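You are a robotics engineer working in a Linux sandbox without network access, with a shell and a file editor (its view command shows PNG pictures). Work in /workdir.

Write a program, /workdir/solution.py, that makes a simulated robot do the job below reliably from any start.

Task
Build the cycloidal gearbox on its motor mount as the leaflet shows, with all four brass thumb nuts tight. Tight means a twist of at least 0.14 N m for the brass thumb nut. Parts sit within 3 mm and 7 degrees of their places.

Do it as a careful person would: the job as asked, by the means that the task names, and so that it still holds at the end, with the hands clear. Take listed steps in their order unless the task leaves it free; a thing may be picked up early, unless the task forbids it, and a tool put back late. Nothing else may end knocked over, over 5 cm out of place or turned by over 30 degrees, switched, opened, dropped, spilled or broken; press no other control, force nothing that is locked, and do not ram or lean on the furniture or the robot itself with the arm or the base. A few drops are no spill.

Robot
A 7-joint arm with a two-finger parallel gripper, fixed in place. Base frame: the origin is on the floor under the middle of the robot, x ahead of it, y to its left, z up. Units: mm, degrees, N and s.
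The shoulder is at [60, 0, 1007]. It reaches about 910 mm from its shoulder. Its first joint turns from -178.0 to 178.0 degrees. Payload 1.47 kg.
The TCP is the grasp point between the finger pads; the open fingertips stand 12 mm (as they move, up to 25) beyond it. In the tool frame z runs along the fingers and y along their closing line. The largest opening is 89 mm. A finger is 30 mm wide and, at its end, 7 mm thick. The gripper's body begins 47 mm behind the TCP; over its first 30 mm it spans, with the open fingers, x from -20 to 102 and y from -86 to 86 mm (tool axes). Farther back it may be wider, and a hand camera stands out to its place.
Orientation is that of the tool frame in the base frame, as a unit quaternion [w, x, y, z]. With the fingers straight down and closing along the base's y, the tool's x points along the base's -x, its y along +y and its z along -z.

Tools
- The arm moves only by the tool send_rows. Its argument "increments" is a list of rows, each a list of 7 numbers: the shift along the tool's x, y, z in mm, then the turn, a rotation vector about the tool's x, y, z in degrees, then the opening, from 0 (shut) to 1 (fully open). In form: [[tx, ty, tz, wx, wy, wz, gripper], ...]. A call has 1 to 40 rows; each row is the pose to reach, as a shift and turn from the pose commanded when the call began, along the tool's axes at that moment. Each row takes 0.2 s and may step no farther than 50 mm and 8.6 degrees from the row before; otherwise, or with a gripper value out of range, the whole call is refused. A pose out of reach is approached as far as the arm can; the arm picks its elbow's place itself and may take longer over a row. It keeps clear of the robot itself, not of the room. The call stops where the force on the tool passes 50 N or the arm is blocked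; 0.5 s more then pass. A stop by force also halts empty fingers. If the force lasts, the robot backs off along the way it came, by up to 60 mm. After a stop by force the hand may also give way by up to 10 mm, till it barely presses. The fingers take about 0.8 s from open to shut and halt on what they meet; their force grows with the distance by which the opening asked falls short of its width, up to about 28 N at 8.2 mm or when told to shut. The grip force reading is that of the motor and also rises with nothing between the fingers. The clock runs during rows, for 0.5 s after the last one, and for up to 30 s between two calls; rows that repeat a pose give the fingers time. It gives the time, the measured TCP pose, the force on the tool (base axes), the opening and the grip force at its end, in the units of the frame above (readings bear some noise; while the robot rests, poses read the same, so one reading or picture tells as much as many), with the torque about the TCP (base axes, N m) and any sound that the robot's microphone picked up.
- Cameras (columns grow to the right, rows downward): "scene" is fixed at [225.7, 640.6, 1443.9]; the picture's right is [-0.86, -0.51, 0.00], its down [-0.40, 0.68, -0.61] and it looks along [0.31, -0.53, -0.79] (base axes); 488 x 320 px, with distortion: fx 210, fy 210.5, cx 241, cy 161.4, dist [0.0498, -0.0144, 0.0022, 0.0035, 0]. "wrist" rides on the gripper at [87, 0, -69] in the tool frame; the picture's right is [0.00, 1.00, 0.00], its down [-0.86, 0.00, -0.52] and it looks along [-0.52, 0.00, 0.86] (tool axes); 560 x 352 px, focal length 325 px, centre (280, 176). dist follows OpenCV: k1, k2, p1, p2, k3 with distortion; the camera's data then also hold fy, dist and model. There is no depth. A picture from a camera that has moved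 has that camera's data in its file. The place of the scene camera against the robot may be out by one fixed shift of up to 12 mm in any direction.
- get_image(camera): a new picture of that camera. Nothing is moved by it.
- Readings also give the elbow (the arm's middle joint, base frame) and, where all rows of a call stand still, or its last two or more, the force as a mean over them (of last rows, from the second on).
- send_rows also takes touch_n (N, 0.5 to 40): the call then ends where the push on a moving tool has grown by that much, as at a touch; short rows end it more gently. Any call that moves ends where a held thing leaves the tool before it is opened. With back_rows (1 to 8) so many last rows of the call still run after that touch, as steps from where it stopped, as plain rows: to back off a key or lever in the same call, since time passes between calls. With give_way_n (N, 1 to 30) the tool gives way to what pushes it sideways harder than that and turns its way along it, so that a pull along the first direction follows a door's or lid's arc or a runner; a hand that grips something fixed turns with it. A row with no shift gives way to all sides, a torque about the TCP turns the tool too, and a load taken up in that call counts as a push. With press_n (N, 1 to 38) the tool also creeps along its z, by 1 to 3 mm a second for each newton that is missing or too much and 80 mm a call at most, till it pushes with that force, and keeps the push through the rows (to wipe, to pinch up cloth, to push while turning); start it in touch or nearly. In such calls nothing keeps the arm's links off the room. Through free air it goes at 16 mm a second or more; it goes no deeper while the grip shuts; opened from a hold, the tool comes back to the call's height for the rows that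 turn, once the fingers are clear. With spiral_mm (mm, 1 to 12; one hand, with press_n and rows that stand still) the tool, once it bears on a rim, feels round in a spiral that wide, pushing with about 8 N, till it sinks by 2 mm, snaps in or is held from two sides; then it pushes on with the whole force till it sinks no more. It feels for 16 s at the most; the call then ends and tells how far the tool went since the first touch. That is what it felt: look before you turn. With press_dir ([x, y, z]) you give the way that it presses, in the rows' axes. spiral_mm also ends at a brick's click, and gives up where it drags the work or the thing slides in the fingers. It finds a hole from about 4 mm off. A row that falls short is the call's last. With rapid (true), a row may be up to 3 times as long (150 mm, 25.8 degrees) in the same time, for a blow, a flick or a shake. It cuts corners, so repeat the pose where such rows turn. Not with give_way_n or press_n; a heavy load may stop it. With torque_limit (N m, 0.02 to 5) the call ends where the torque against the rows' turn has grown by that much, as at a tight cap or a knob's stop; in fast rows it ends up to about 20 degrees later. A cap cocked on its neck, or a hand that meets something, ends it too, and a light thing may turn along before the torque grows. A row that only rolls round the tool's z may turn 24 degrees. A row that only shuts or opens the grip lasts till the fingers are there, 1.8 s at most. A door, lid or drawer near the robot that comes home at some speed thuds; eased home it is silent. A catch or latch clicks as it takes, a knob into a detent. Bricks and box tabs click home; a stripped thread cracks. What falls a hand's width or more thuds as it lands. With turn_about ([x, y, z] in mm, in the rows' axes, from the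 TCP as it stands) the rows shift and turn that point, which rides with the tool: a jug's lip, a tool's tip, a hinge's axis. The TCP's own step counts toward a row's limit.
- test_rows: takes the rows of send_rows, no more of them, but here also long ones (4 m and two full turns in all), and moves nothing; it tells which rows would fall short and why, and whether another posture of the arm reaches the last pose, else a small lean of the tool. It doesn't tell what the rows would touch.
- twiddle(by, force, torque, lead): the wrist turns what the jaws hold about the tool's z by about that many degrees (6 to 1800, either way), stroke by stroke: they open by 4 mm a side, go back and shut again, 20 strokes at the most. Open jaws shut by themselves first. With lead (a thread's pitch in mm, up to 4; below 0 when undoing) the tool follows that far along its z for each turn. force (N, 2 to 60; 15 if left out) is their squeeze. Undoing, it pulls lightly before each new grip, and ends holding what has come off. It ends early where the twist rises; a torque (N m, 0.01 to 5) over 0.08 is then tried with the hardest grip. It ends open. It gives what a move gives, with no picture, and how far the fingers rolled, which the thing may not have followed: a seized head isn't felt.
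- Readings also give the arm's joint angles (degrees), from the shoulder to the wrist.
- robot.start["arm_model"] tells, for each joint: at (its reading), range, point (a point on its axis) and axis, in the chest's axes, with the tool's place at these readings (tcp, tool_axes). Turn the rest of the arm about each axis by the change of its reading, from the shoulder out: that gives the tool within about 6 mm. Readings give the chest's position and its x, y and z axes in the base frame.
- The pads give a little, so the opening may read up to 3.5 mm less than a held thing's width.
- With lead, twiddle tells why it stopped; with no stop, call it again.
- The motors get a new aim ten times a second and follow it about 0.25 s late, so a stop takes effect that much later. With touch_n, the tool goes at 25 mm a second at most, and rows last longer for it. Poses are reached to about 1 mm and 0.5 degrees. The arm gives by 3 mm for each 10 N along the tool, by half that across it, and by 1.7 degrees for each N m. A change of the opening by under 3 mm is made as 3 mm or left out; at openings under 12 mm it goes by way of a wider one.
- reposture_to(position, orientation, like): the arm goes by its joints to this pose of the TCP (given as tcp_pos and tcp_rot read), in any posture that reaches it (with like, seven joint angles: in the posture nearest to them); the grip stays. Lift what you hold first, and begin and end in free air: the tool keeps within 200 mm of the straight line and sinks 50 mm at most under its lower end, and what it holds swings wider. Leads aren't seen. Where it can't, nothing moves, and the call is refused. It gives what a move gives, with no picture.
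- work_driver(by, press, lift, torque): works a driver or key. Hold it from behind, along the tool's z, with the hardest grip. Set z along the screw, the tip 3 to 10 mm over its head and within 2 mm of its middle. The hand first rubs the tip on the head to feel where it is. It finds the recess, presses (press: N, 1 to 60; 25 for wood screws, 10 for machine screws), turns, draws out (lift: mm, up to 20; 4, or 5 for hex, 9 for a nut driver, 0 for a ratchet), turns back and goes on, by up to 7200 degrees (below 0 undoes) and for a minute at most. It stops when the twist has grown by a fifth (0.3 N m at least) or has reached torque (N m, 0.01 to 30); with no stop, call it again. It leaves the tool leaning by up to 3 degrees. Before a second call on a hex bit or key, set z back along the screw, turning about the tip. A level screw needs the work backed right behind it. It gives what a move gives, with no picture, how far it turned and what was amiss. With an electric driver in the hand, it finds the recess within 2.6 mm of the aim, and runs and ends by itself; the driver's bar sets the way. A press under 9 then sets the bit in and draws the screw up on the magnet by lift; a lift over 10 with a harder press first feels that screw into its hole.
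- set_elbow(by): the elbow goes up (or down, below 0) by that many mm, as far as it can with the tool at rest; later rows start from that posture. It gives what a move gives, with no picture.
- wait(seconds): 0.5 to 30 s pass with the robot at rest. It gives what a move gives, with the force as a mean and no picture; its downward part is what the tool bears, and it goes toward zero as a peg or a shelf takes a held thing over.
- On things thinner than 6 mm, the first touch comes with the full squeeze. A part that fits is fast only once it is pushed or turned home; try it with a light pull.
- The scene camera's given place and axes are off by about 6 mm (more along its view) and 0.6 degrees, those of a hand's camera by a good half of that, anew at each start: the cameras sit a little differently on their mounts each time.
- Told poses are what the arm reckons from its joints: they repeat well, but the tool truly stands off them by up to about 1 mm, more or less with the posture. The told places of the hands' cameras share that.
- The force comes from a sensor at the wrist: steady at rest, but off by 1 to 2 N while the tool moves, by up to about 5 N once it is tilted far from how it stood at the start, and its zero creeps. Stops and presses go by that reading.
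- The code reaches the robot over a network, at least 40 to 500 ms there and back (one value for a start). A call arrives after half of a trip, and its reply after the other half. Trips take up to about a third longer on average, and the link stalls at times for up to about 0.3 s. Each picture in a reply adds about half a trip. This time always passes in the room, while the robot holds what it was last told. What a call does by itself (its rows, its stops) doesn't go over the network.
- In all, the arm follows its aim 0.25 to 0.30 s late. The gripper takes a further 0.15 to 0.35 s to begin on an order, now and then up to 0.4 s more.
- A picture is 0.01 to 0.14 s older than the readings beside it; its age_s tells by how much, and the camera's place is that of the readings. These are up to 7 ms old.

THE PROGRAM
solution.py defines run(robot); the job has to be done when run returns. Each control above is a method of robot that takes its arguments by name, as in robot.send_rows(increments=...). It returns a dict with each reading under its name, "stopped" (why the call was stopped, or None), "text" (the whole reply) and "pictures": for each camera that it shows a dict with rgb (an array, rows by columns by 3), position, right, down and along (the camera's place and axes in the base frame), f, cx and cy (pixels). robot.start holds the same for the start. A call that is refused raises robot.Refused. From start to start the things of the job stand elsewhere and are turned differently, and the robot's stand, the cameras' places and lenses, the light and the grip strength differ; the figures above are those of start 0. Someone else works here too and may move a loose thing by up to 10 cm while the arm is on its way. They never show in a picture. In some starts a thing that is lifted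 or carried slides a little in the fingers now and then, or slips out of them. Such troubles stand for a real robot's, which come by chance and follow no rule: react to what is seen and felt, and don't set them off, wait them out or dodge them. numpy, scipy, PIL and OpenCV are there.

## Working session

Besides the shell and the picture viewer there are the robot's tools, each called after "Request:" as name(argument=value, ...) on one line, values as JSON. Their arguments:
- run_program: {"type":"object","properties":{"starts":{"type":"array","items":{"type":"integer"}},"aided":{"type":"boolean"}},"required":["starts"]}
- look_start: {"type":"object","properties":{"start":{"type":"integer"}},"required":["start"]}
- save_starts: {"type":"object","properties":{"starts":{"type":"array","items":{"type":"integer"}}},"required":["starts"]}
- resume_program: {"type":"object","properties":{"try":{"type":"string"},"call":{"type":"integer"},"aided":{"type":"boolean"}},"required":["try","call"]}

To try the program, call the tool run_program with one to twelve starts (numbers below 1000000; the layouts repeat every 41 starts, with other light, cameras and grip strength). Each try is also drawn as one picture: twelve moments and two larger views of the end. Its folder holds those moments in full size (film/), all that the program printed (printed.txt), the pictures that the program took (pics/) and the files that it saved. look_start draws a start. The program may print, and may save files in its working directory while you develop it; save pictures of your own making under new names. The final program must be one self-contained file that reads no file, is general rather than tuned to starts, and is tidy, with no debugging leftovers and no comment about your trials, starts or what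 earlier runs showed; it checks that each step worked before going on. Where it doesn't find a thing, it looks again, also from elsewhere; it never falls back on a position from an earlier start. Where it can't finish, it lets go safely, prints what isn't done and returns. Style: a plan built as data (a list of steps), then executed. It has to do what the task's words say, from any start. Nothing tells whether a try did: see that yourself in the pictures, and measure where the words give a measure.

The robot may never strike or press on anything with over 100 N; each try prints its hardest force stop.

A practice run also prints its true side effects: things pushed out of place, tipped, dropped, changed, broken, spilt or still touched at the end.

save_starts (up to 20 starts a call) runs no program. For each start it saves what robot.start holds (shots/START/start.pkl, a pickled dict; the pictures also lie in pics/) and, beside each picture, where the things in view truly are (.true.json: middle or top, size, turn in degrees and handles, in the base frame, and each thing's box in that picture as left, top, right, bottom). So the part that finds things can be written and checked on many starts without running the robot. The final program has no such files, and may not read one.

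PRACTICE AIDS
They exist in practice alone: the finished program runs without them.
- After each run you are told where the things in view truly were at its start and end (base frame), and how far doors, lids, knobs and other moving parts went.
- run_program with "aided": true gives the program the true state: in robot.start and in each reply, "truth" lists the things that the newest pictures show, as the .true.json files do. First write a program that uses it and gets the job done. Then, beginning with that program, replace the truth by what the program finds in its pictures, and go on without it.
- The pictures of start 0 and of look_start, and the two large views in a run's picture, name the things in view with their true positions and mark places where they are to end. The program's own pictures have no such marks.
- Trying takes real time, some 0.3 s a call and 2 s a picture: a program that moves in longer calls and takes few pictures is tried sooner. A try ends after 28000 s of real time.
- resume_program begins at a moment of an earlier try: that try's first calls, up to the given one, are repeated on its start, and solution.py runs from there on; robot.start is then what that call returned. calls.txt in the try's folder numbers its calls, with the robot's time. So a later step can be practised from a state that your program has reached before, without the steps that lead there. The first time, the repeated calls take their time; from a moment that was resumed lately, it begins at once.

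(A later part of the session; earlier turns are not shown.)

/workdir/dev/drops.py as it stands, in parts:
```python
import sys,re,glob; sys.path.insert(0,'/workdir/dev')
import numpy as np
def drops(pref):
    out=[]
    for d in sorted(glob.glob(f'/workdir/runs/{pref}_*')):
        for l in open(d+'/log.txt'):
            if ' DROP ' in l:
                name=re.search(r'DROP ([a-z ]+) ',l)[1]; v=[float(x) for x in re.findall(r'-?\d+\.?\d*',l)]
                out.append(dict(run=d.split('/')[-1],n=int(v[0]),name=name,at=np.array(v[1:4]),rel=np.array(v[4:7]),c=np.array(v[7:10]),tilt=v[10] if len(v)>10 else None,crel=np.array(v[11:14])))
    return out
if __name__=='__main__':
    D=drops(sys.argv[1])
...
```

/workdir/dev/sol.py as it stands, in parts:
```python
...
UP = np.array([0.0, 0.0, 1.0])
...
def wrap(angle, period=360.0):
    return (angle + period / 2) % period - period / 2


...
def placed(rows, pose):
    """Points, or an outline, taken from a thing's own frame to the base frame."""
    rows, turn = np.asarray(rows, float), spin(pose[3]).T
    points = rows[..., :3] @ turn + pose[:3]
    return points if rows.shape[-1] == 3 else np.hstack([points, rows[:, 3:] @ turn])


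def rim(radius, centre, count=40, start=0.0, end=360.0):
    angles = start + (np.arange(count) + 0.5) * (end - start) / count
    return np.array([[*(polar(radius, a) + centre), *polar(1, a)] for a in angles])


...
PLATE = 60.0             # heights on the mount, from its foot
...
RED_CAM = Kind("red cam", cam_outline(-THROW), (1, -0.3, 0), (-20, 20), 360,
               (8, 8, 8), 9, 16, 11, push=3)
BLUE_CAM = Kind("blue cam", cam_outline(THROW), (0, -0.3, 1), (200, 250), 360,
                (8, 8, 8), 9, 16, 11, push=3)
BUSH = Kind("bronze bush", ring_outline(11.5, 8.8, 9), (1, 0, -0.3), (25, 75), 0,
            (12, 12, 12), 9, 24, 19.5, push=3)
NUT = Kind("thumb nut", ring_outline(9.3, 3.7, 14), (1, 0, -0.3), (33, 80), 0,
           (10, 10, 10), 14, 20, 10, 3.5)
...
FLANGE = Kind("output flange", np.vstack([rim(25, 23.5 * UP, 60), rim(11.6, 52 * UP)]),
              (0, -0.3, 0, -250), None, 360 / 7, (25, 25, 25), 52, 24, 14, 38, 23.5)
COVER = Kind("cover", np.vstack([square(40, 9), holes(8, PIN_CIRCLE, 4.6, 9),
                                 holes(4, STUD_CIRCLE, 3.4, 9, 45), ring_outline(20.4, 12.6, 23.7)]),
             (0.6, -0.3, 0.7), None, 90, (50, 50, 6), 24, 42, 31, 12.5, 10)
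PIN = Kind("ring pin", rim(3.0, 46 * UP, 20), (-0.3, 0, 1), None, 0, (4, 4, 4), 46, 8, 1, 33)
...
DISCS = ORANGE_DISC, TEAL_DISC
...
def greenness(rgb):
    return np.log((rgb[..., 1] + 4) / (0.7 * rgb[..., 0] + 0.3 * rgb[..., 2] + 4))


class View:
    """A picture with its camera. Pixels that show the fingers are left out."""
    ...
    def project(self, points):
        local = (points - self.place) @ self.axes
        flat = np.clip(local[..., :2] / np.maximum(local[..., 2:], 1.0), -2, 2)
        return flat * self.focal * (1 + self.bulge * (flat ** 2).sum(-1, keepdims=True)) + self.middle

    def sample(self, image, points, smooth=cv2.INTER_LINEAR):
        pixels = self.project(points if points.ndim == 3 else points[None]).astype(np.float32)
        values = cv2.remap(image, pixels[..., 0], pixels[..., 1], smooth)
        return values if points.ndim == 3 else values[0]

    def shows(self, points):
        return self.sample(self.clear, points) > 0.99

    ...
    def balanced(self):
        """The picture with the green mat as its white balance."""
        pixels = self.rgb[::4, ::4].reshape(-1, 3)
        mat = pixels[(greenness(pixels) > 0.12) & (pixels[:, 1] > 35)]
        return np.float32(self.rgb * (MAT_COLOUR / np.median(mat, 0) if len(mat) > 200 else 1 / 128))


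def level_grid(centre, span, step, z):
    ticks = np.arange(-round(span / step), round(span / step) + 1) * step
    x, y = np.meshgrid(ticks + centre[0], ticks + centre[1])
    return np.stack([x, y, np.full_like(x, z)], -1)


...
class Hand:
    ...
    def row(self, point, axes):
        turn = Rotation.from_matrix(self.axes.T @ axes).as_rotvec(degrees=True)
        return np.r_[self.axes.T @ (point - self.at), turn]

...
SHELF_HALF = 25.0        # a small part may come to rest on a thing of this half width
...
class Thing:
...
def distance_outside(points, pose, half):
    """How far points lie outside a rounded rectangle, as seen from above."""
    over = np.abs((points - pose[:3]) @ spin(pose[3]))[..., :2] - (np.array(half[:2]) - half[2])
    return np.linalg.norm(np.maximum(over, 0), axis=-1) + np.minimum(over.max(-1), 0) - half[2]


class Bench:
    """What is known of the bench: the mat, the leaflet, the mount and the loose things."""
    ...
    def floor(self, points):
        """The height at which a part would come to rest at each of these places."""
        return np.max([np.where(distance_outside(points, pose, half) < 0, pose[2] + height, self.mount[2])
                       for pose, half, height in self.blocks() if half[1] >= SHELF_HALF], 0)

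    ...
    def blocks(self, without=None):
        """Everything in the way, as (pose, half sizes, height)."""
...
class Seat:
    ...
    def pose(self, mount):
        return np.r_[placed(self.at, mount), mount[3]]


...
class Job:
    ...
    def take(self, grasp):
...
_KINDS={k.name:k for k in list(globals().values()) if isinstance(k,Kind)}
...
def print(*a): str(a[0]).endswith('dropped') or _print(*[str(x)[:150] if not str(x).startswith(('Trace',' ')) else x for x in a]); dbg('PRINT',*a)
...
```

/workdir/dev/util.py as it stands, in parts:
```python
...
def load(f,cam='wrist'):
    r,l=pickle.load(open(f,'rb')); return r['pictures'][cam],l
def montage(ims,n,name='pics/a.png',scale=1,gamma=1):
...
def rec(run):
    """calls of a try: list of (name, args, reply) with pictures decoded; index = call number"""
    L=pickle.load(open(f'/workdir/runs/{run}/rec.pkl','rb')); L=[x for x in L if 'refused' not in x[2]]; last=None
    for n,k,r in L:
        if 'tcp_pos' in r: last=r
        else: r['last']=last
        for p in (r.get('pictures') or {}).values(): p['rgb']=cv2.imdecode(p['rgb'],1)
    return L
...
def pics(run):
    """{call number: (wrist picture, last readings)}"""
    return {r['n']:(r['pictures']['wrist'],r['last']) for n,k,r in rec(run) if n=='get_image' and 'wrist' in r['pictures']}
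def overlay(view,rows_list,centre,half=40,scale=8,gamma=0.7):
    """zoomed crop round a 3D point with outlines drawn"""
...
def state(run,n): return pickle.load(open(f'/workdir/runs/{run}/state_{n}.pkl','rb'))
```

```bash
cd /workdir && cat > dev/cases.py <<'E'
import sys,os; sys.path.insert(0,'/workdir/dev')
from util import *; from drops import drops; import sol as S
def bench_at(run,n):
    ns=sorted(int(f.split('_')[-1][:-4]) for f in glob.glob(f'/workdir/runs/{run}/state_*.pkl')); st=state(run,min(k for k in ns if k>=n))
    b=S.Bench(st['bench']['mount']); b.__dict__.update(st['bench'])
    for k in('things','built'): setattr(b,k,[S.Thing(S._KINDS[a],p,c) for a,p,c in st['bench'][k] if not (k=='built' and p[2]==740)])
    return b,st['lens']
def build(pref):
    out=[]; last=None
    for d in drops(pref):
        if d['tilt'] is None: continue
        if d['run']!=last: L=rec(d['run']); last=d['run']
        P=[(r['n'],r['pictures']['wrist'],r.get('truth')) for n,k,r in L if n=='get_image' and r['n']>d['n'] and 'wrist' in r['pictures']][:7]
        d['pics']=[P[0][1]]+[p for _,p,_ in P[2:]]; d['truth']=list({(t['name'],*t['centre']):t for _,_,T in P for t in T or []}.values()); out.append(d)
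    pickle.dump(out,open(f'/workdir/dev/cases_{pref}.pkl','wb'))
def cases(name,pref='028'):
    f=f'/workdir/dev/cases_{pref}.pkl'
    if not os.path.exists(f): build(pref)
    out=[d for d in pickle.load(open(f,'rb')) if d['name']==name]
    for d in out:
        d['bench'],lens=bench_at(d['run'],d['n']); d['views']=[S.View(p,lens,88.8) for p in d['pics']]
    return out
if __name__=='__main__':
    C=cases(sys.argv[1]); print([(i,int(d['crel'][2]),int(d['tilt'])) for i,d in enumerate(C)])
    ims=[]
    for i in map(int,sys.argv[2].split(',')):
        for v in C[i]['views']: ims.append(overlay(v,[np.r_[C[i]['c'],0,0,0][None]],C[i]['c'],half=48,scale=2,gamma=0.9))
        cv2.putText(ims[-6],str(i),(2,12),0,0.45,(255,255,0))
    montage(ims,6)
E
python3 dev/cases.py "ring pin" 0
```

```text
[(0, 23, 0), (1, 9, 77), (2, 23, 0), (3, 4, 90), (4, 22, 0), (5, 22, 0), (6, 83, 90), (7, 3, 90), (8, 22, 0), (9, 23, 0), (10, 16, 54), (11, 23, 0), (12, 23, 0), (13, 9, 90), (14, 64, 90), (15, 4, 90), (16, 4, 90), (17, 43, 0), (18, 23, 0), (19, 64, 90), (20, 23, 0), (21, 23, 0), (22, 23, 0), (23, 23, 0), (24, 4, 90), (25, 23, 0), (26, 23, 0), (27, 24, 90), (28, 64, 90), (29, 43, 0), (30, 83, 0), (31, 8, 78), (32, 23, 0), (33, 23, 0), (34, 22, 0), (35, 3, 90), (36, 3, 90), (37, 3, 90), (38, 3, 90), (39, 23, 0), (40, 24, 90), (41, 34, 45), (42, 6, 97), (43, 22, 0), (44, 27, 0), (45, 3, 90), (46, 8, 90)]
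```

```bash
cd /workdir && python3 dev/cases.py "ring pin" 0,1,6,14,17,19,30,41
```

```text
[(0, 23, 0), (1, 9, 77), (2, 23, 0), (3, 4, 90), (4, 22, 0), (5, 22, 0), (6, 83, 90), (7, 3, 90), (8, 22, 0), (9, 23, 0), (10, 16, 54), (11, 23, 0), (12, 23, 0), (13, 9, 90), (14, 64, 90), (15, 4, 90), (16, 4, 90), (17, 43, 0), (18, 23, 0), (19, 64, 90), (20, 23, 0), (21, 23, 0), (22, 23, 0), (23, 23, 0), (24, 4, 90), (25, 23, 0), (26, 23, 0), (27, 24, 90), (28, 64, 90), (29, 43, 0), (30, 83, 0), (31, 8, 78), (32, 23, 0), (33, 23, 0), (34, 22, 0), (35, 3, 90), (36, 3, 90), (37, 3, 90), (38, 3, 90), (39, 23, 0), (40, 24, 90), (41, 34, 45), (42, 6, 97), (43, 22, 0), (44, 27, 0), (45, 3, 90), (46, 8, 90)]
```

View /workdir/pics/a.png

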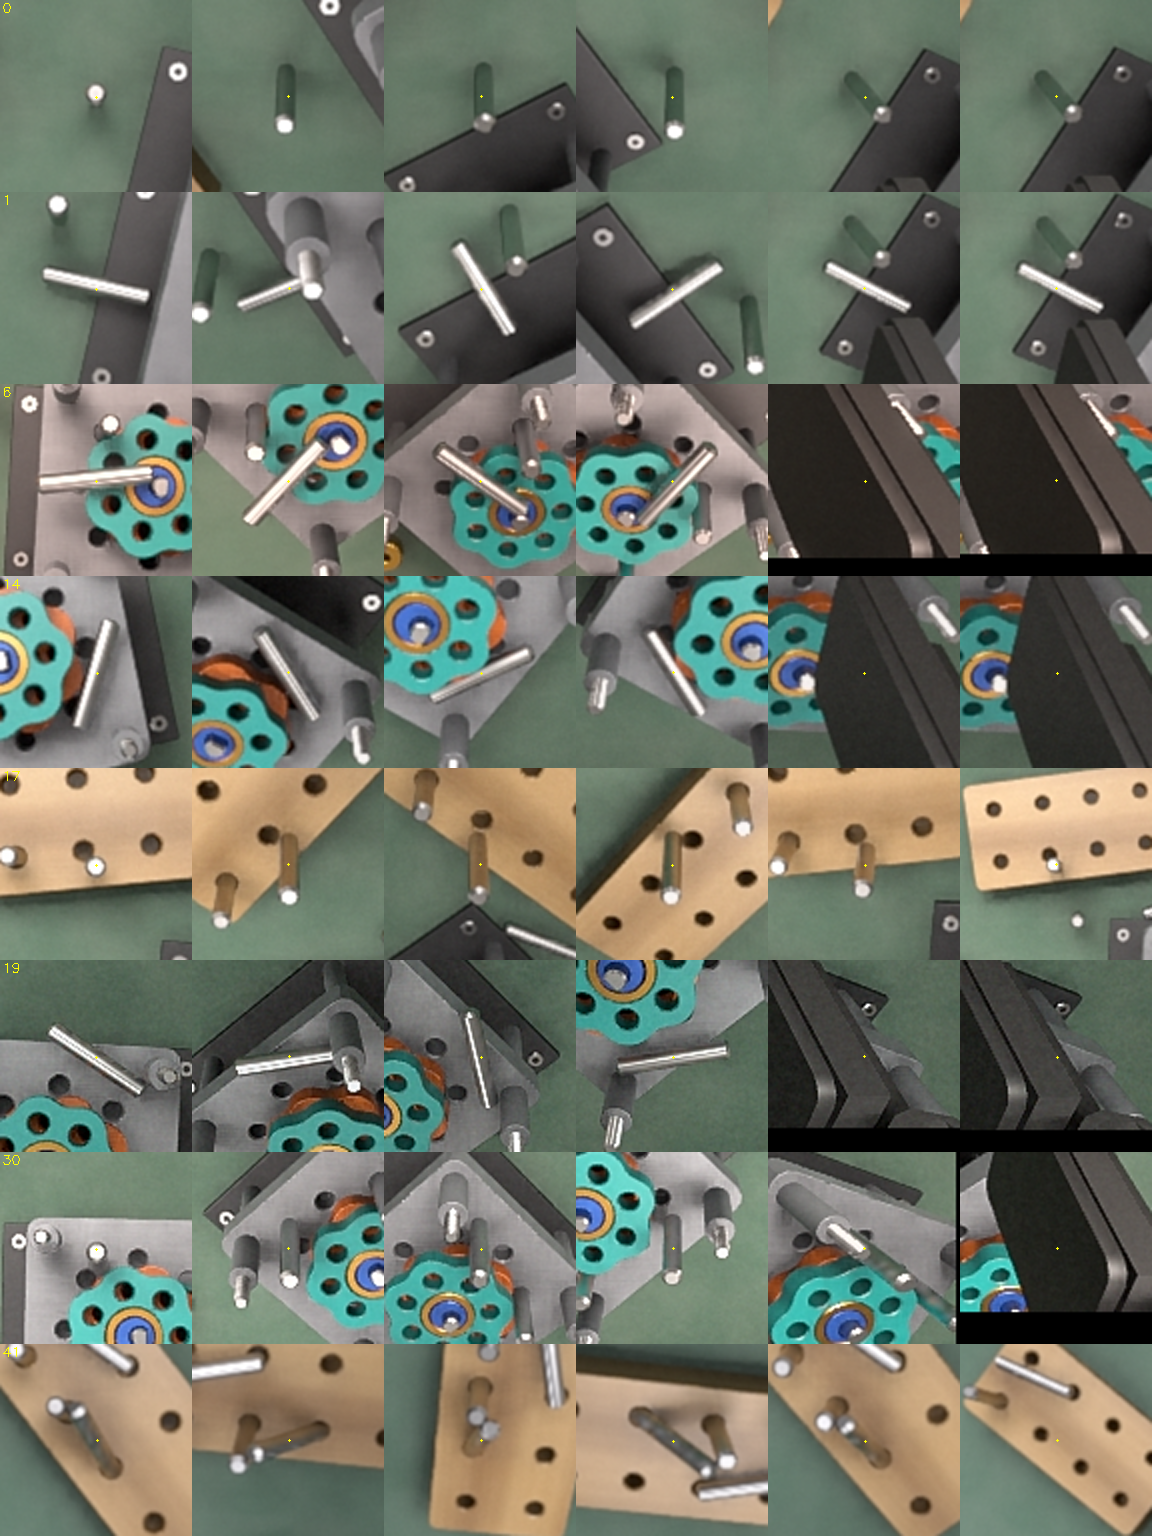

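```bash
cd /workdir && sed -i "s/r\['n'\]>d\['n'\] and 'wrist'/r['n']>=d['n']-2 and 'wrist'/" dev/cases.py && rm dev/cases_028.pkl && cat > dev/mv.py <<'E'
import sys; sys.path.insert(0,'/workdir/dev')
from cases import *
from sol import *
from builtins import print
def ramp(v,a,b): return np.clip((v-a)/(b-a),0,1)
def likeness(view,kind):
    rgb=cv2.GaussianBlur(view.balanced(),(0,0),0.7)
    hue,sat,val=np.moveaxis(cv2.cvtColor(rgb,cv2.COLOR_RGB2HSV),-1,0)
    if kind is PIN:
        white=rgb.min(2)
        return np.float32(ramp(white-cv2.medianBlur(np.uint8(np.clip(white*80,0,255)),25)/80,0.1,0.6)*ramp(sat,0.35,0.2))
    if kind.hues is None:
        grey=ramp(greenness(128*rgb),0.17,0.09)*ramp(sat,0.35,0.2)
        return np.float32(grey*(ramp(val,1.1,0.8) if kind is FLANGE else ramp(val,0.6,0.9)))
    return np.float32(ramp(np.abs(wrap(hue-np.mean(kind.hues)))/np.ptp(kind.hues),0.55,0.35)*ramp(sat,0.2,0.65)*ramp(val,0.1,0.25))
if __name__=='__main__':
    ims=[]
    for name,ids in (('ring pin',(14,19,30,17)),('output flange',(0,5,8)),('thumb nut',(0,4,9)),('cover',(3,))):
        C=cases(name); print(name,[(i,int(d['crel'][2]),int(d['tilt'])) for i,d in enumerate(C)] if name!='ring pin' else '')
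        for i in ids:
            for v in C[i]['views'][2:4]:
                h=70 if name in('output flange','cover') else 47; sc=140/2/h
                c=np.round(v.project(C[i]['c'][None])[0]).astype(int)
                for im in (v.rgb,np.dstack([likeness(v,S._KINDS[name])*255]*3)):
                    ims.append(cv2.resize(np.pad(im,((200,200),(200,200),(0,0)))[c[1]+200-h:c[1]+200+h,c[0]+200-h:c[0]+200+h],(160,160)))
    montage(ims,8)
E
python3 dev/mv.py
```

```text
ring pin 
output flange [(0, 94, 12), (1, 25, 0), (2, 94, 12), (3, 26, 0), (4, 106, 0), (5, 94, 11), (6, 89, 0), (7, 90, 0), (8, 20, 115)]
thumb nut [(0, 7, 180), (1, 7, 0), (2, 7, 0), (3, 66, 0), (4, 9, 35), (5, 111, 0), (6, 7, 180), (7, 31, 180), (8, 111, 0), (9, 7, 180), (10, 10, 90), (11, 7, 0), (12, 7, 180), (13, 7, 0), (14, 7, 0), (15, 6, 0), (16, 6, 0), (17, 6, 180), (18, 9, 46), (19, 10, 90), (20, 111, 0), (21, 110, 0)]
cover [(0, 17, 5), (1, 19, 0), (2, 39, 35), (3, 12, 180), (4, 100, 0), (5, 12, 0), (6, 12, 180), (7, 99, 0), (8, 20, 9), (9, 11, 0)]
```

View /workdir/pics/a.png

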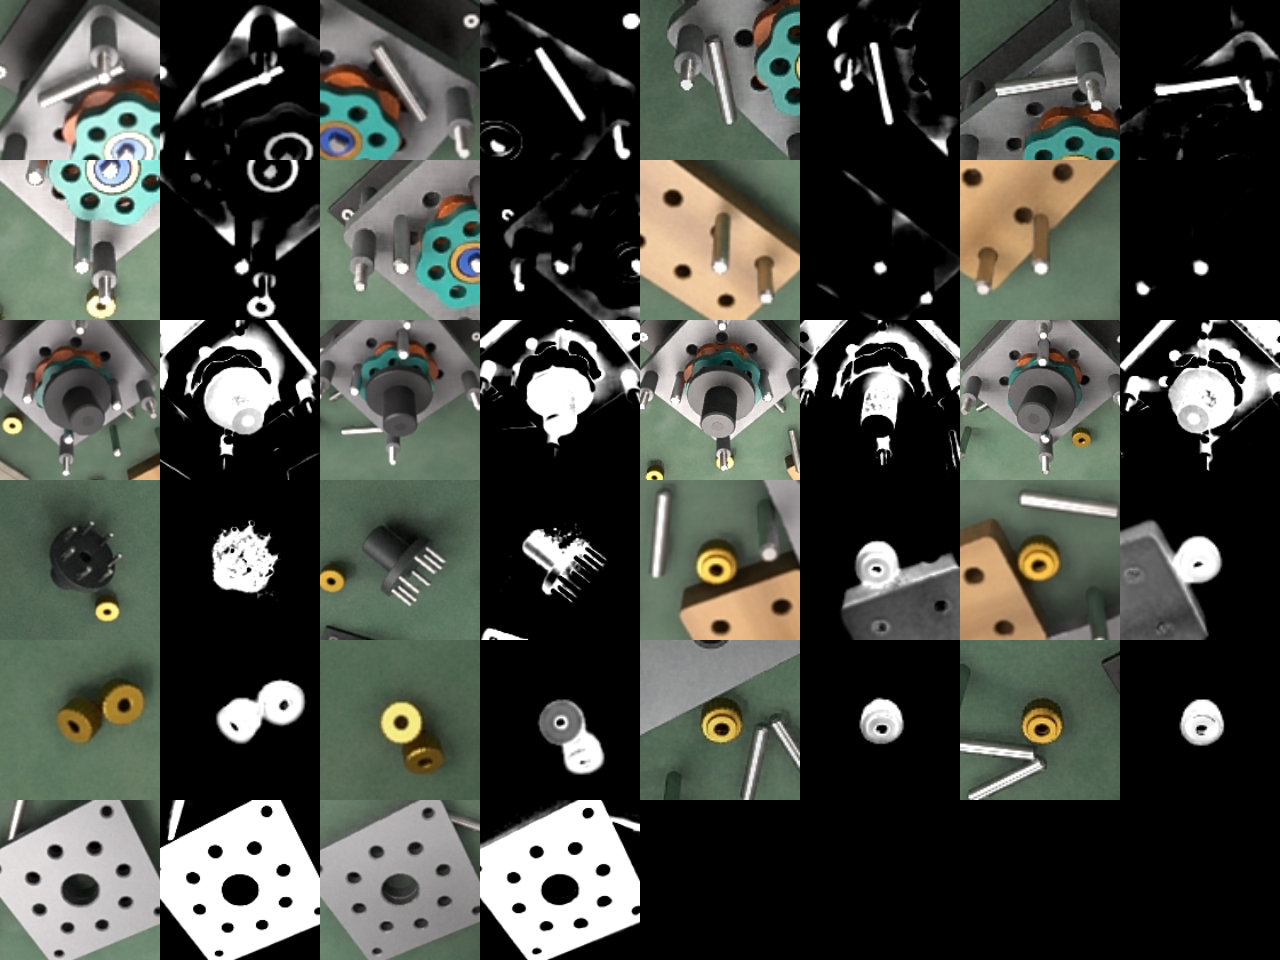

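```bash
cd /workdir && cat > dev/mv.py <<'E'
import sys,time; sys.path.insert(0,'/workdir/dev')
from cases import *
from sol import *
from builtins import print
def ramp(v,a,b): return np.clip((v-a)/(b-a),0,1)
def likeness(view,kind):
    rgb=cv2.GaussianBlur(view.balanced(),(0,0),0.7)
    hue,sat,val=np.moveaxis(cv2.cvtColor(rgb,cv2.COLOR_RGB2HSV),-1,0)
    if kind.hues:
        return np.float32(ramp(np.abs(wrap(hue-np.mean(kind.hues)))/np.ptp(kind.hues),0.55,0.35)*ramp(sat,0.2,0.65)*ramp(val,0.1,0.25))
    grey=ramp(greenness(128*rgb),0.2,0.12)*ramp(sat,0.35,0.2)
    if kind is PIN:
        white=np.uint8(np.clip(80*rgb.min(2),0,255))
        return np.float32(grey*ramp(cv2.subtract(white,cv2.medianBlur(white,25)),8.0,48))
    return np.float32(np.maximum(grey*ramp(val,1.4,0.9),ramp(val,0.55,0.4)) if kind is FLANGE else grey*ramp(val,0.6,0.9))
def drum(radius,low,high,count=24):
    return np.vstack([rim(radius,z*UP,count)[:,:3] for z in (low,high)])
BODY={k:[drum(k.width/2,0,k.height)] for k in (RED_CAM,BLUE_CAM,BUSH,*DISCS,PIN)}
BODY[NUT]=[drum(7,0,4),drum(10,4,14)]; BODY[FLANGE]=[drum(25,17,23.5),drum(12,23.5,52)]; BODY[COVER]=[drum(70,0,10,4),drum(21,10,24)]
def posed(points,pose,lean): return placed(points@Rotation.from_euler('y',lean,degrees=True).as_matrix().T,pose)
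def shown(kind,lean):
    if kind is PIN: return [drum(3,0 if lean>55 else 45,46)]
    return BODY[kind]
def turns_of(kind):
    most=90 if kind not in (NUT,FLANGE,COVER) else 180
    return [(yaw,lean) for lean in range(0,most+1,15) for yaw in np.linspace(0,360,max(1,round(24*np.sin(np.radians(lean)))) if kind is not COVER else 24,endpoint=False)]
def shape_kernel(pieces,band):
    reach=int(np.abs(np.vstack(pieces)).max())+band+2
    inside=np.zeros((2*reach+1,)*2,np.float32)
    for piece in pieces: cv2.fillConvexPoly(inside,cv2.convexHull(np.int32(16*(piece+reach))),1,shift=4)
    round_it=cv2.dilate(inside,cv2.getStructuringElement(cv2.MORPH_ELLIPSE,(2*band+1,)*2))-inside
    return inside/inside.sum()-round_it/round_it.sum()
def cube(span,step):
    ticks=np.arange(-round(span/step),round(span/step)+1)*step
    return np.stack(np.meshgrid(ticks,ticks,ticks),-1).reshape(-1,3)
def fit_body(sights,kind,near,span,turns,floor):
    size=np.hypot(kind.half[0],kind.height/2); step=max(0.6,size/24); middles=near+cube(span,max(step,span/12))
    sides=[]
    for view,image in sights:
        frame=np.linalg.svd((near-view.place)[None])[2][[1,2,0]]
        patch=view.sample(image,near+level_grid((0,0),1.8*span+1.7*size,step,0)@frame)
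        x,y,_=np.round((middles-near)@frame.T/step).astype(int).T+len(patch)//2
        sides.append((frame[:2].T/step,patch,y*len(patch)+x))
    best=-1,; band=max(4,int(3/step))
    for yaw,lean in turns:
        pieces=[posed(p-kind.height/2*UP,[0,0,0,yaw],lean) for p in shown(kind,lean)]
        low=posed(np.vstack(BODY[kind]+[drum(21,0,1)]*(kind is FLANGE))-kind.height/2*UP,[0,0,0,yaw],lean)[:,2].min()
        score=np.mean([cv2.filter2D(patch,-1,shape_kernel([p@frame for p in pieces],band)).take(index) for frame,patch,index in sides],0)
        score-=0.03*np.maximum(0,floor-0.5-low-middles[:,2])
        if score.max()>best[0]: best=score.max(),middles[score.argmax()],yaw,lean
    return best
def clear(b,points,kind):
    return np.min([np.maximum(distance_outside(points,pose,half),points[...,2]-pose[2]-height) if height!=PLATE else np.maximum(distance_outside(points,pose,half),np.abs(points[...,2]-pose[2]-55)-5) for pose,half,height in b.blocks()+[(b.mount,(24,24,0),50)]],0)
def strays(b,views,kind,near,span,verbose=False):
    thin=min(kind.width,kind.height); radius=np.sqrt(thin*kind.half[0]/2)*0.8; step=max(2,radius/3)
    grid=level_grid(near,span,step,b.mount[2]).reshape(1,-1,3)+np.arange(thin/2,140,step)[:,None,None]*UP
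    images=[likeness(v,kind) for v in views]; R=[]
    for v,im in zip(views,images):
        r=radius*v.focal/np.linalg.norm(v.place-near)
        R.append(v.sample(cv2.filter2D(im,-1,shape_kernel([rim(r,0*UP)[:,:2]],int(r)+2))*v.clear,grid))
    R=np.sort(R,0); R=(R[-2]+R[-3])/2
    pk=(R==maximum_filter(R,5))&(R>0.12); P=grid[pk][np.argsort(-R[pk])]; sc=np.sort(R[pk])[::-1]
    ok=clear(b,P,kind)>max(2.5,thin/4); P=P[ok]; sc=sc[ok]; out=[]
    size=np.hypot(kind.half[0],kind.height/2)
    for _ in range(4):
        if not len(P): break
        p=P[0]; s1=sc[0]; far=np.linalg.norm(P-p,axis=1)>size; P=P[far]; sc=sc[far]
        sights=[(v,im) for v,im in zip(views,images) if v.shows(p[None])[0] and clear(b,np.linspace(p,v.place,80),kind).min()>-2]
        if len(sights)<2: continue
        s,m,yaw,lean=fit_body(sights,kind,p,25 if kind is PIN else 0.8*size,turns_of(kind),b.mount[2])
        s,m,yaw,lean=fit_body(sights,kind,m,size/5,[(yaw+a/max(0.25,np.sin(np.radians(lean))),lean+c) for a in range(-9,10,3) for c in range(-12,13,3)],b.mount[2])
        if clear(b,m[None],kind)[0]>1: out.append((s,m,yaw,lean,s1,len(sights)))
    return sorted(out,key=lambda x:-x[0])
if __name__=='__main__':
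    name=sys.argv[1]; kind=S._KINDS[name]; C=cases(name); t=time.time()
    for i,d in enumerate(C):
        if len(sys.argv)>2 and str(i) not in sys.argv[2].split(','): continue
        T=[x for x in d['truth'] if name.split()[-1] in x['name'] and 'block' not in x['name']]; b=d['bench']
        if kind is not PIN and kind is not NUT: b.things=[x for x in b.things if x.kind is not kind]
        F=strays(b,d['views'][2:6],kind,np.r_[d['c'][:2]+[15,-10],740],110); row=[]
        for s,m,yaw,lean,s1,n in F:
            x=min(T,key=lambda x:np.linalg.norm(x['centre']-m)); e=np.linalg.norm(x['centre']-m); me=np.linalg.norm(x['centre']-d['c'])<2
            row.append(f"{'*' if me and e<12 else 'o' if e<12 else 'X'}{s:.2f}"+(f"/e{e:.1f}/l{lean:.0f}/n{n}" if me and e<12 else ''))
        print(i,f"z{d['crel'][2]:.0f} t{d['tilt']:.0f}",*row,end=' | ')
    print('\n',(time.time()-t)/len(C))
E
python3 dev/mv.py "ring pin" > /tmp/a.txt & (python3 dev/mv.py "thumb nut"; python3 dev/mv.py "output flange"; python3 dev/mv.py cover) > /tmp/b.txt; wait; cat /tmp/a.txt /tmp/b.txt
```

```text
0 z23 t0 X0.82 X0.66 X0.38 X0.27 | 1 z9 t77 o0.80 X0.78 *0.63/e3.7/l78/n3 X0.29 | 2 z23 t0 o0.81 o0.80 o0.72 X0.72 | 3 z4 t90 o0.80 X0.80 o0.71 *0.55/e3.2/l90/n4 | 4 z22 t0 X0.79 X0.77 X0.76 X0.45 | 5 z22 t0 X0.77 X0.76 *0.69/e9.7/l27/n4 X0.34 | 6 z83 t90 X0.76 X0.65 | 7 z3 t90 X0.79 X0.66 X0.60 *0.43/e3.1/l96/n4 | 8 z22 t0 X0.79 o0.78 X0.63 o0.61 | 9 z23 t0 X0.82 X0.31 X0.25 X0.24 | 10 z16 t54 X0.84 X0.83 X0.56 X0.37 | 11 z23 t0 *0.82/e10.1/l27/n4 o0.78 o0.76 X0.45 | 12 z23 t0 *0.82/e9.6/l27/n4 o0.76 X0.75 X0.37 | 13 z9 t90 X0.80 X0.78 X0.45 X0.41 | 14 z64 t90 X0.66 X0.59 X0.52 | 15 z4 t90 X0.63 X0.58 *0.52/e5.0/l93/n3 *0.52/e5.4/l87/n3 | 16 z4 t90 *0.48/e2.7/l84/n4 *0.48/e3.7/l84/n4 X0.37 o0.36 | 17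 z43 t0 X0.74 o0.46 o0.44 o0.37 | 18 z23 t0 *0.84/e7.7/l18/n4 X0.67 o0.47 o0.47 | 19 z64 t90 X0.63 X0.40 X0.37 | 20 z23 t0 X0.73 X0.56 X0.41 X0.22 | 21 z23 t0 X0.78 X0.77 X0.25 | 22 z23 t0 X0.79 X0.79 X0.73 | 23 z23 t0 *0.79/e11.7/l33/n4 X0.78 X0.76 | 24 z4 t90 X0.63 *0.46/e3.7/l93/n4 *0.46/e2.6/l93/n4 X0.42 | 25 z23 t0 X0.78 o0.47 o0.47 X0.38 | 26 z23 t0 X0.80 *0.79/e10.1/l27/n4 *0.78/e12.0/l33/n4 o0.45 | 27 z24 t90 X0.76 X0.74 X0.72 X0.20 | 28 z64 t90 X0.79 o0.75 o0.50 | 29 z43 t0 X0.66 X0.63 X0.48 X0.25 | 30 z83 t0 X0.72 X0.72 X0.46 X0.33 | 31 z8 t78 *0.49/e3.7/l84/n3 *0.40/e2.6/l78/n4 X0.35 X0.33 | 32 z23 t0 X0.69 *0.66/e11.8/l33/n4 o0.62 X0.40 | 33 z23 t0 X0.68 X0.53 o0.52 o0.52 | 34 z22 t0 X0.73 X0.53 X0.29 X0.29 | 35 z3 t90 X0.69 o0.67 o0.62 X0.51 | 36 z3 t90 *0.50/e4.5/l90/n4 o0.49 o0.48 | 37 z3 t90 *0.50/e3.0/l87/n4 *0.49/e3.0/l93/n4 o0.46 o0.46 | 38 z3 t90 X0.52 o0.51 o0.51 *0.33/e4.3/l81/n4 | 39 z23 t0 *0.81/e2.7/l6/n4 X0.55 X0.44 X0.33 | 40 z24 t90 *0.64/e11.6/l30/n4 o0.64 X0.29 | 41 z34 t45 X0.77 X0.66 o0.66 X0.64 | 42 z6 t97 o0.81 X0.81 o0.80 *0.52/e3.5/l78/n4 | 43 z22 t0 X0.83 X0.81 X0.67 X0.39 | 44 z27 t0 *0.86/e10.6/l27/n4 X0.84 o0.84 X0.51 | 45 z3 t90 o0.85 X0.76 X0.76 *0.55/e2.6/l84/n4 | 46 z8 t90 o0.79 X0.79 o0.54 X0.45 | 
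 4.050617684709265
0 z7 t180 *0.58/e4.0/l153/n4 *0.58/e4.0/l153/n4 X0.32 X0.32 | 1 z7 t0 *0.71/e6.0/l159/n4 o0.57 o0.57 X0.20 | 2 z7 t0 *0.70/e2.8/l24/n4 *0.69/e3.1/l42/n4 X0.09 | 3 z66 t0 *0.61/e4.0/l30/n4 *0.61/e4.7/l90/n4 X0.15 | 4 z9 t35 *0.59/e2.3/l48/n4 X0.24 X0.19 | 5 z111 t0 *0.68/e3.1/l42/n4 *0.68/e4.0/l90/n4 *0.67/e5.2/l153/n4 X0.27 | 6 z7 t180 o0.73 o0.73 o0.73 *0.39/e4.4/l156/n4 | 7 z31 t180 *0.65/e0.9/l27/n4 X0.20 X0.12 X0.12 | 8 z111 t0 *0.66/e2.2/l12/n4 *0.65/e6.3/l171/n4 *0.65/e6.0/l159/n4 X0.15 | 9 z7 t180 *0.74/e3.1/l162/n4 o0.58 X0.23 X0.23 | 10 z10 t90 *0.81/e1.4/l93/n4 X0.19 | 11 z7 t0 *0.75/e1.9/l3/n4 X0.20 X0.17 X0.09 | 12 z7 t180 *0.78/e2.7/l162/n4 *0.78/e2.7/l168/n4 X0.15 X0.15 | 13 z7 t0 *0.66/e5.8/l168/n4 X0.23 X0.08 X0.07 | 14 z7 t0 o0.68 o0.68 *0.59/e4.4/l162/n4 X0.32 | 15 z6 t0 *0.59/e3.4/l90/n4 X0.18 X0.12 | 16 z6 t0 o0.58 *0.44/e5.4/l144/n4 X0.15 X0.11 | 17 z6 t180 o0.73 o0.73 *0.67/e3.3/l162/n4 | 18 z9 t46 *0.57/e2.0/l93/n4 *0.57/e1.5/l51/n4 *0.55/e4.2/l153/n4 X0.30 | 19 z10 t90 *0.70/e0.9/l96/n4 X0.17 X0.14 X0.09 | 20 z111 t0 *0.70/e4.5/l90/n4 *0.70/e3.5/l42/n4 *0.69/e6.2/l159/n4 | 21 z110 t0 *0.66/e4.0/l93/n4 *0.65/e4.2/l93/n4 *0.65/e4.2/l90/n4 | 
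 4.8080402395942
0 z94 t12 *0.63/e2.7/l15/n4 *0.63/e5.2/l12/n4 X0.50 X0.41 | 1 z25 t0 *0.65/e2.2/l3/n4 *0.64/e1.8/l0/n4 X0.40 X0.36 | 2 z94 t12 *0.60/e3.1/l15/n4 X0.51 X0.43 X0.40 | 3 z26 t0 *0.80/e0.9/l0/n4 *0.78/e1.2/l0/n4 X0.37 X0.34 | 4 z106 t0 *0.52/e8.5/l177/n4 X0.39 X0.37 X0.37 | 5 z94 t11 X0.52 X0.44 X0.39 X0.35 | 6 z89 t0 X0.46 X0.42 X0.42 X0.36 | 7 z90 t0 X0.44 X0.40 X0.30 | 8 z20 t115 *0.71/e0.9/l114/n4 X0.35 X0.34 X0.31 | 
 3.7785045305887857
0 z17 t5 *0.70/e3.5/l0/n4 *0.70/e1.9/l-3/n4 *0.70/e3.3/l0/n4 X0.45 | 1 z19 t0 *0.59/e3.0/l3/n4 *0.59/e2.9/l0/n4 *0.58/e1.9/l0/n4 X0.25 | 2 z39 t35 X0.53 *0.50/e4.5/l27/n4 X0.50 X0.42 | 3 z12 t180 *0.73/e11.0/l0/n4 *0.72/e11.7/l3/n4 *0.72/e8.9/l3/n4 *0.72/e10.0/l3/n4 | 4 z100 t0 *0.65/e4.8/l3/n4 X0.50 X0.47 | 5 z12 t0 *0.70/e1.0/l0/n4 *0.70/e2.6/l0/n4 *0.69/e1.2/l0/n4 *0.69/e1.9/l0/n4 | 6 z12 t180 *0.75/e9.4/l3/n4 *0.74/e9.5/l3/n4 *0.74/e11.5/l3/n4 *0.66/e1.2/l180/n4 | 7 z99 t0 *0.73/e5.7/l3/n4 *0.56/e9.7/l162/n4 X0.37 | 8 z20 t9 *0.70/e3.5/l6/n4 *0.70/e3.4/l6/n4 *0.67/e5.0/l3/n4 *0.66/e5.0/l0/n4 | 9 z11 t0 *0.72/e2.8/l0/n4 *0.72/e1.5/l0/n4 *0.72/e2.5/l0/n4 *0.71/e2.5/l0/n4 | 
 7.952196002006531
```

```bash
cd /workdir && python3 - <<'E'
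s=open('dev/mv.py').read()
def cut(a,b,new):
    global s
    i=s.index(a); j=s.index(b,i); s=s[:i]+new+s[j:]
cut("def shown","def cube",'''def shown(kind,lean):
    if kind is PIN: return [drum(2.4,1,45)-[2.8,0,0] if lean else drum(3.2,45,46)]
    return BODY[kind]
RESTS={PIN:(0,90),NUT:(0,90,180),FLANGE:(0,115,180),COVER:(0,180)}
LEANS={PIN:(75,),NUT:(35,),FLANGE:(15,30,50,70,90,135),COVER:(10,25,40,55,70)}
def turns_of(kind):
    return [(yaw,lean,0.05*(lean not in RESTS.get(kind,(0,90)))) for lean in RESTS.get(kind,(0,90))+LEANS.get(kind,(20,40,65)) for yaw in range(0,360,10 if lean%180 or kind is COVER else 360)]
def shape_kernel(pieces,band):
    size=2*(int(np.abs(np.vstack(pieces)).max())+band)+5
    fine=np.zeros((3*size,3*size),np.float32)
    for piece in pieces: cv2.fillConvexPoly(fine,cv2.convexHull(np.int32(3*piece+1.5*size)),1)
    inside=cv2.resize(fine,(size,size),interpolation=cv2.INTER_AREA)
    round_it=cv2.dilate(inside,cv2.getStructuringElement(cv2.MORPH_ELLIPSE,(2*band+1,)*2))-inside
    return inside/inside.sum()-round_it/round_it.sum()
def floor_under(b,points):
    return np.max([np.where((distance_outside(points,pose,half)<0)&(points[...,2]>pose[2]+height-3),pose[2]+height,b.mount[2]) for pose,half,height in b.blocks() if half[1]>=SHELF_HALF],0)
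''')
s=s.replace("    for yaw,lean in turns:","    over=middles[:,2]-floor(middles)\n    for yaw,lean,pen in turns:")
s=s.replace("score-=0.03*np.maximum(0,floor-0.5-low-middles[:,2])","score-=pen+np.interp(over+low,[-24,-20,-5,-0.7,0.7,6] if kind is PIN and not lean else [-30,-20,-5,-0.7,0.7,6],[1,0.15 if kind is PIN and not lean else 0.7,0.15,0,0,0.15])")
s=s.replace("best=score.max(),middles[score.argmax()],yaw,lean","best=score.max(),middles[score.argmax()],yaw,lean,pen")
cut("        s,m,yaw,lean=fit_body(sights,kind,p","        if clear(b,m",'''        fl=lambda q:floor_under(b,q)
        s,m,yaw,lean,pen=fit_body(sights,kind,p,25 if kind is PIN else 0.8*size,turns_of(kind),fl)
        s,m,yaw,lean,pen=fit_body(sights,kind,m,size/5,[(yaw+a,lean+c,pen) for a in range(-6,7,2) for c in (range(-10,11,5) if pen else (0,))],fl)
        far=np.linalg.norm(P-m,axis=1)>size; P=P[far]; sc=sc[far]
''')
s=s.replace("for _ in range(4):","for _ in range(6 if kind is PIN else 3):").replace("for s,m,yaw,lean,s1,n in F:","for s,m,yaw,lean,s1,n in [f for f in F if f[0]>0.25]:")
open('dev/mv.py','w').write(s)
E
python3 dev/mv.py "ring pin" > /tmp/a.txt & (python3 dev/mv.py "thumb nut"; python3 dev/mv.py "output flange"; python3 dev/mv.py cover) > /tmp/b.txt; wait; cat /tmp/a.txt /tmp/b.txt
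```

```text
0 z23 t0 *0.75/e2.3/l0/n4 | 1 z9 t77 o0.74 o0.72 *0.67/e2.1/l75/n3 *0.47/e4.0/l90/n3 | 2 z23 t0 o0.76 *0.68/e2.6/l0/n4 o0.64 o0.51 X0.28 | 3 z4 t90 o0.76 o0.75 o0.72 *0.71/e1.7/l90/n4 o0.66 X0.33 | 4 z22 t0 *0.71/e3.0/l0/n4 X0.27 | 5 z22 t0 o0.73 o0.72 *0.60/e2.6/l0/n4 | 6 z83 t90 o0.73 o0.71 *0.66/e2.1/l90/n4 *0.64/e1.8/l90/n4 X0.41 | 7 z3 t90 o0.74 *0.60/e1.7/l90/n4 o0.59 o0.40 X0.38 | 8 z22 t0 o0.72 *0.71/e3.4/l0/n4 o0.60 o0.55 o0.49 o0.48 | 9 z23 t0 *0.77/e2.7/l0/n4 | 10 z16 t54 o0.78 o0.78 | 11 z23 t0 *0.77/e1.9/l0/n4 o0.75 o0.75 X0.26 | 12 z23 t0 *0.77/e1.3/l0/n4 o0.73 o0.72 | 13 z9 t90 o0.80 o0.76 o0.75 *0.53/e1.7/l90/n4 X0.31 | 14 z64 t90 *0.56/e1.1/l90/n4 X0.42 X0.32 X0.27 | 15 z4 t90 *0.64/e1.1/l90/n3 o0.29 | 16 z4 t90 *0.64/e1.2/l90/n4 o0.58 o0.49 | 17 z43 t0 *0.70/e1.8/l0/n4 o0.60 o0.58 o0.45 X0.36 X0.26 | 18 z23 t0 *0.80/e1.5/l0/n4 o0.63 o0.59 o0.56 | 19 z64 t90 *0.57/e1.5/l90/n4 X0.31 X0.31 | 20 z23 t0 *0.69/e2.0/l0/n4 | 21 z23 t0 o0.75 *0.67/e1.8/l0/n4 X0.35 | 22 z23 t0 o0.72 *0.65/e1.8/l0/n4 o0.39 | 23 z23 t0 o0.77 o0.73 o0.69 o0.41 | 24 z4 t90 *0.63/e0.8/l90/n4 | 25 z23 t0 *0.74/e1.5/l0/n4 o0.62 X0.49 X0.30 | 26 z23 t0 *0.75/e1.5/l0/n4 o0.73 o0.58 X0.45 | 27 z24 t90 *0.65/e1.1/l90/n4 o0.63 X0.30 | 28 z64 t90 o0.75 o0.65 *0.48/e0.6/l90/n3 X0.28 | 29 z43 t0 *0.55/e1.3/l0/n4 *0.54/e1.0/l0/n3 X0.26 | 30 z83 t0 *0.67/e1.7/l0/n4 *0.66/e2.1/l0/n4 X0.38 X0.30 | 31 z8 t78 *0.45/e1.6/l75/n4 o0.42 | 32 z23 t0 o0.72 *0.62/e1.7/l0/n4 | 33 z23 t0 o0.68 o0.67 *0.66/e1.9/l0/n4 X0.31 | 34 z22 t0 *0.67/e2.3/l0/n4 X0.26 | 35 z3 t90 o0.62 *0.60/e2.4/l90/n4 *0.59/e2.4/l90/n4 | 36 z3 t90 *0.66/e2.5/l90/n4 o0.65 o0.33 | 37 z3 t90 *0.65/e2.0/l90/n4 o0.61 o0.47 X0.28 | 38 z3 t90 o0.69 *0.46/e1.6/l90/n4 o0.36 X0.26 | 39 z23 t0 *0.78/e1.5/l0/n4 X0.38 X0.33 | 40 z24 t90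 *0.60/e0.5/l90/n4 *0.44/e2.4/l85/n4 X0.28 | 41 z34 t45 o0.75 o0.67 o0.66 | 42 z6 t97 o0.78 o0.78 *0.59/e1.4/l90/n4 *0.59/e1.6/l90/n4 X0.26 | 43 z22 t0 *0.80/e2.2/l0/n4 X0.29 | 44 z27 t0 o0.80 o0.78 *0.69/e2.8/l0/n4 X0.28 | 45 z3 t90 o0.75 o0.74 *0.71/e1.6/l90/n4 o0.66 X0.28 | 46 z8 t90 o0.76 o0.75 o0.69 o0.62 X0.42 X0.34 | 
 3.6402476746985255
0 z7 t180 *0.58/e1.4/l0/n4 *0.54/e3.4/l90/n4 | 1 z7 t0 *0.71/e1.9/l0/n4 o0.55 o0.55 | 2 z7 t0 *0.67/e1.5/l0/n4 | 3 z66 t0 *0.60/e4.5/l90/n4 | 4 z9 t35 *0.58/e2.5/l90/n4 *0.42/e4.3/l180/n4 | 5 z111 t0 *0.52/e4.0/l90/n4 *0.51/e6.5/l180/n4 | 6 z7 t180 o0.57 *0.56/e0.7/l0/n3 *0.37/e3.8/l90/n4 | 7 z31 t180 *0.51/e1.7/l0/n4 | 8 z111 t0 *0.51/e2.3/l0/n4 *0.50/e6.0/l180/n4 | 9 z7 t180 *0.75/e0.8/l0/n4 | 10 z10 t90 *0.82/e1.0/l90/n4 | 11 z7 t0 *0.76/e1.3/l0/n4 | 12 z7 t180 *0.77/e1.7/l180/n4 | 13 z7 t0 *0.67/e1.2/l0/n4 | 14 z7 t0 o0.69 *0.60/e1.0/l0/n4 | 15 z6 t0 *0.59/e3.4/l90/n4 | 16 z6 t0 o0.58 *0.44/e4.4/l90/n4 | 17 z6 t180 o0.73 o0.73 *0.68/e2.0/l180/n4 | 18 z9 t46 *0.58/e1.9/l90/n4 *0.48/e4.0/l90/n4 | 19 z10 t90 *0.71/e0.9/l90/n4 | 20 z111 t0 *0.55/e2.2/l0/n4 *0.54/e6.8/l180/n4 | 21 z110 t0 *0.50/e3.8/l90/n4 | 
 1.375128453428095
0 z94 t12 *0.53/e11.3/l0/n4 X0.46 X0.40 | 1 z25 t0 *0.61/e1.7/l0/n4 | 2 z94 t12 X0.49 X0.39 X0.36 | 3 z26 t0 *0.76/e1.2/l0/n4 X0.37 X0.31 | 4 z106 t0 *0.53/e2.1/l0/n4 X0.37 X0.33 | 5 z94 t11 X0.46 X0.40 X0.34 | 6 z89 t0 X0.42 X0.36 X0.26 | 7 z90 t0 X0.39 X0.38 X0.27 | 8 z20 t115 *0.71/e1.2/l115/n4 X0.29 | 
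 3.40120259920756
0 z17 t5 *0.68/e5.3/l0/n4 *0.50/e8.0/l15/n4 | 1 z19 t0 *0.54/e7.4/l0/n4 *0.50/e8.0/l180/n4 | 2 z39 t35 X0.41 X0.40 X0.27 | 3 z12 t180 *0.66/e1.4/l180/n4 *0.61/e9.6/l0/n4 X0.51 | 4 z100 t0 *0.54/e9.3/l180/n4 X0.38 | 5 z12 t0 *0.73/e0.7/l0/n4 *0.72/e1.0/l0/n4 *0.68/e0.9/l0/n4 | 6 z12 t180 *0.64/e0.4/l180/n4 | 7 z99 t0 *0.57/e7.2/l180/n4 *0.53/e8.9/l15/n4 | 8 z20 t9 *0.54/e8.4/l180/n4 X0.32 | 9 z11 t0 *0.73/e1.0/l0/n4 *0.73/e1.5/l0/n4 | 
 5.585578298568725
```

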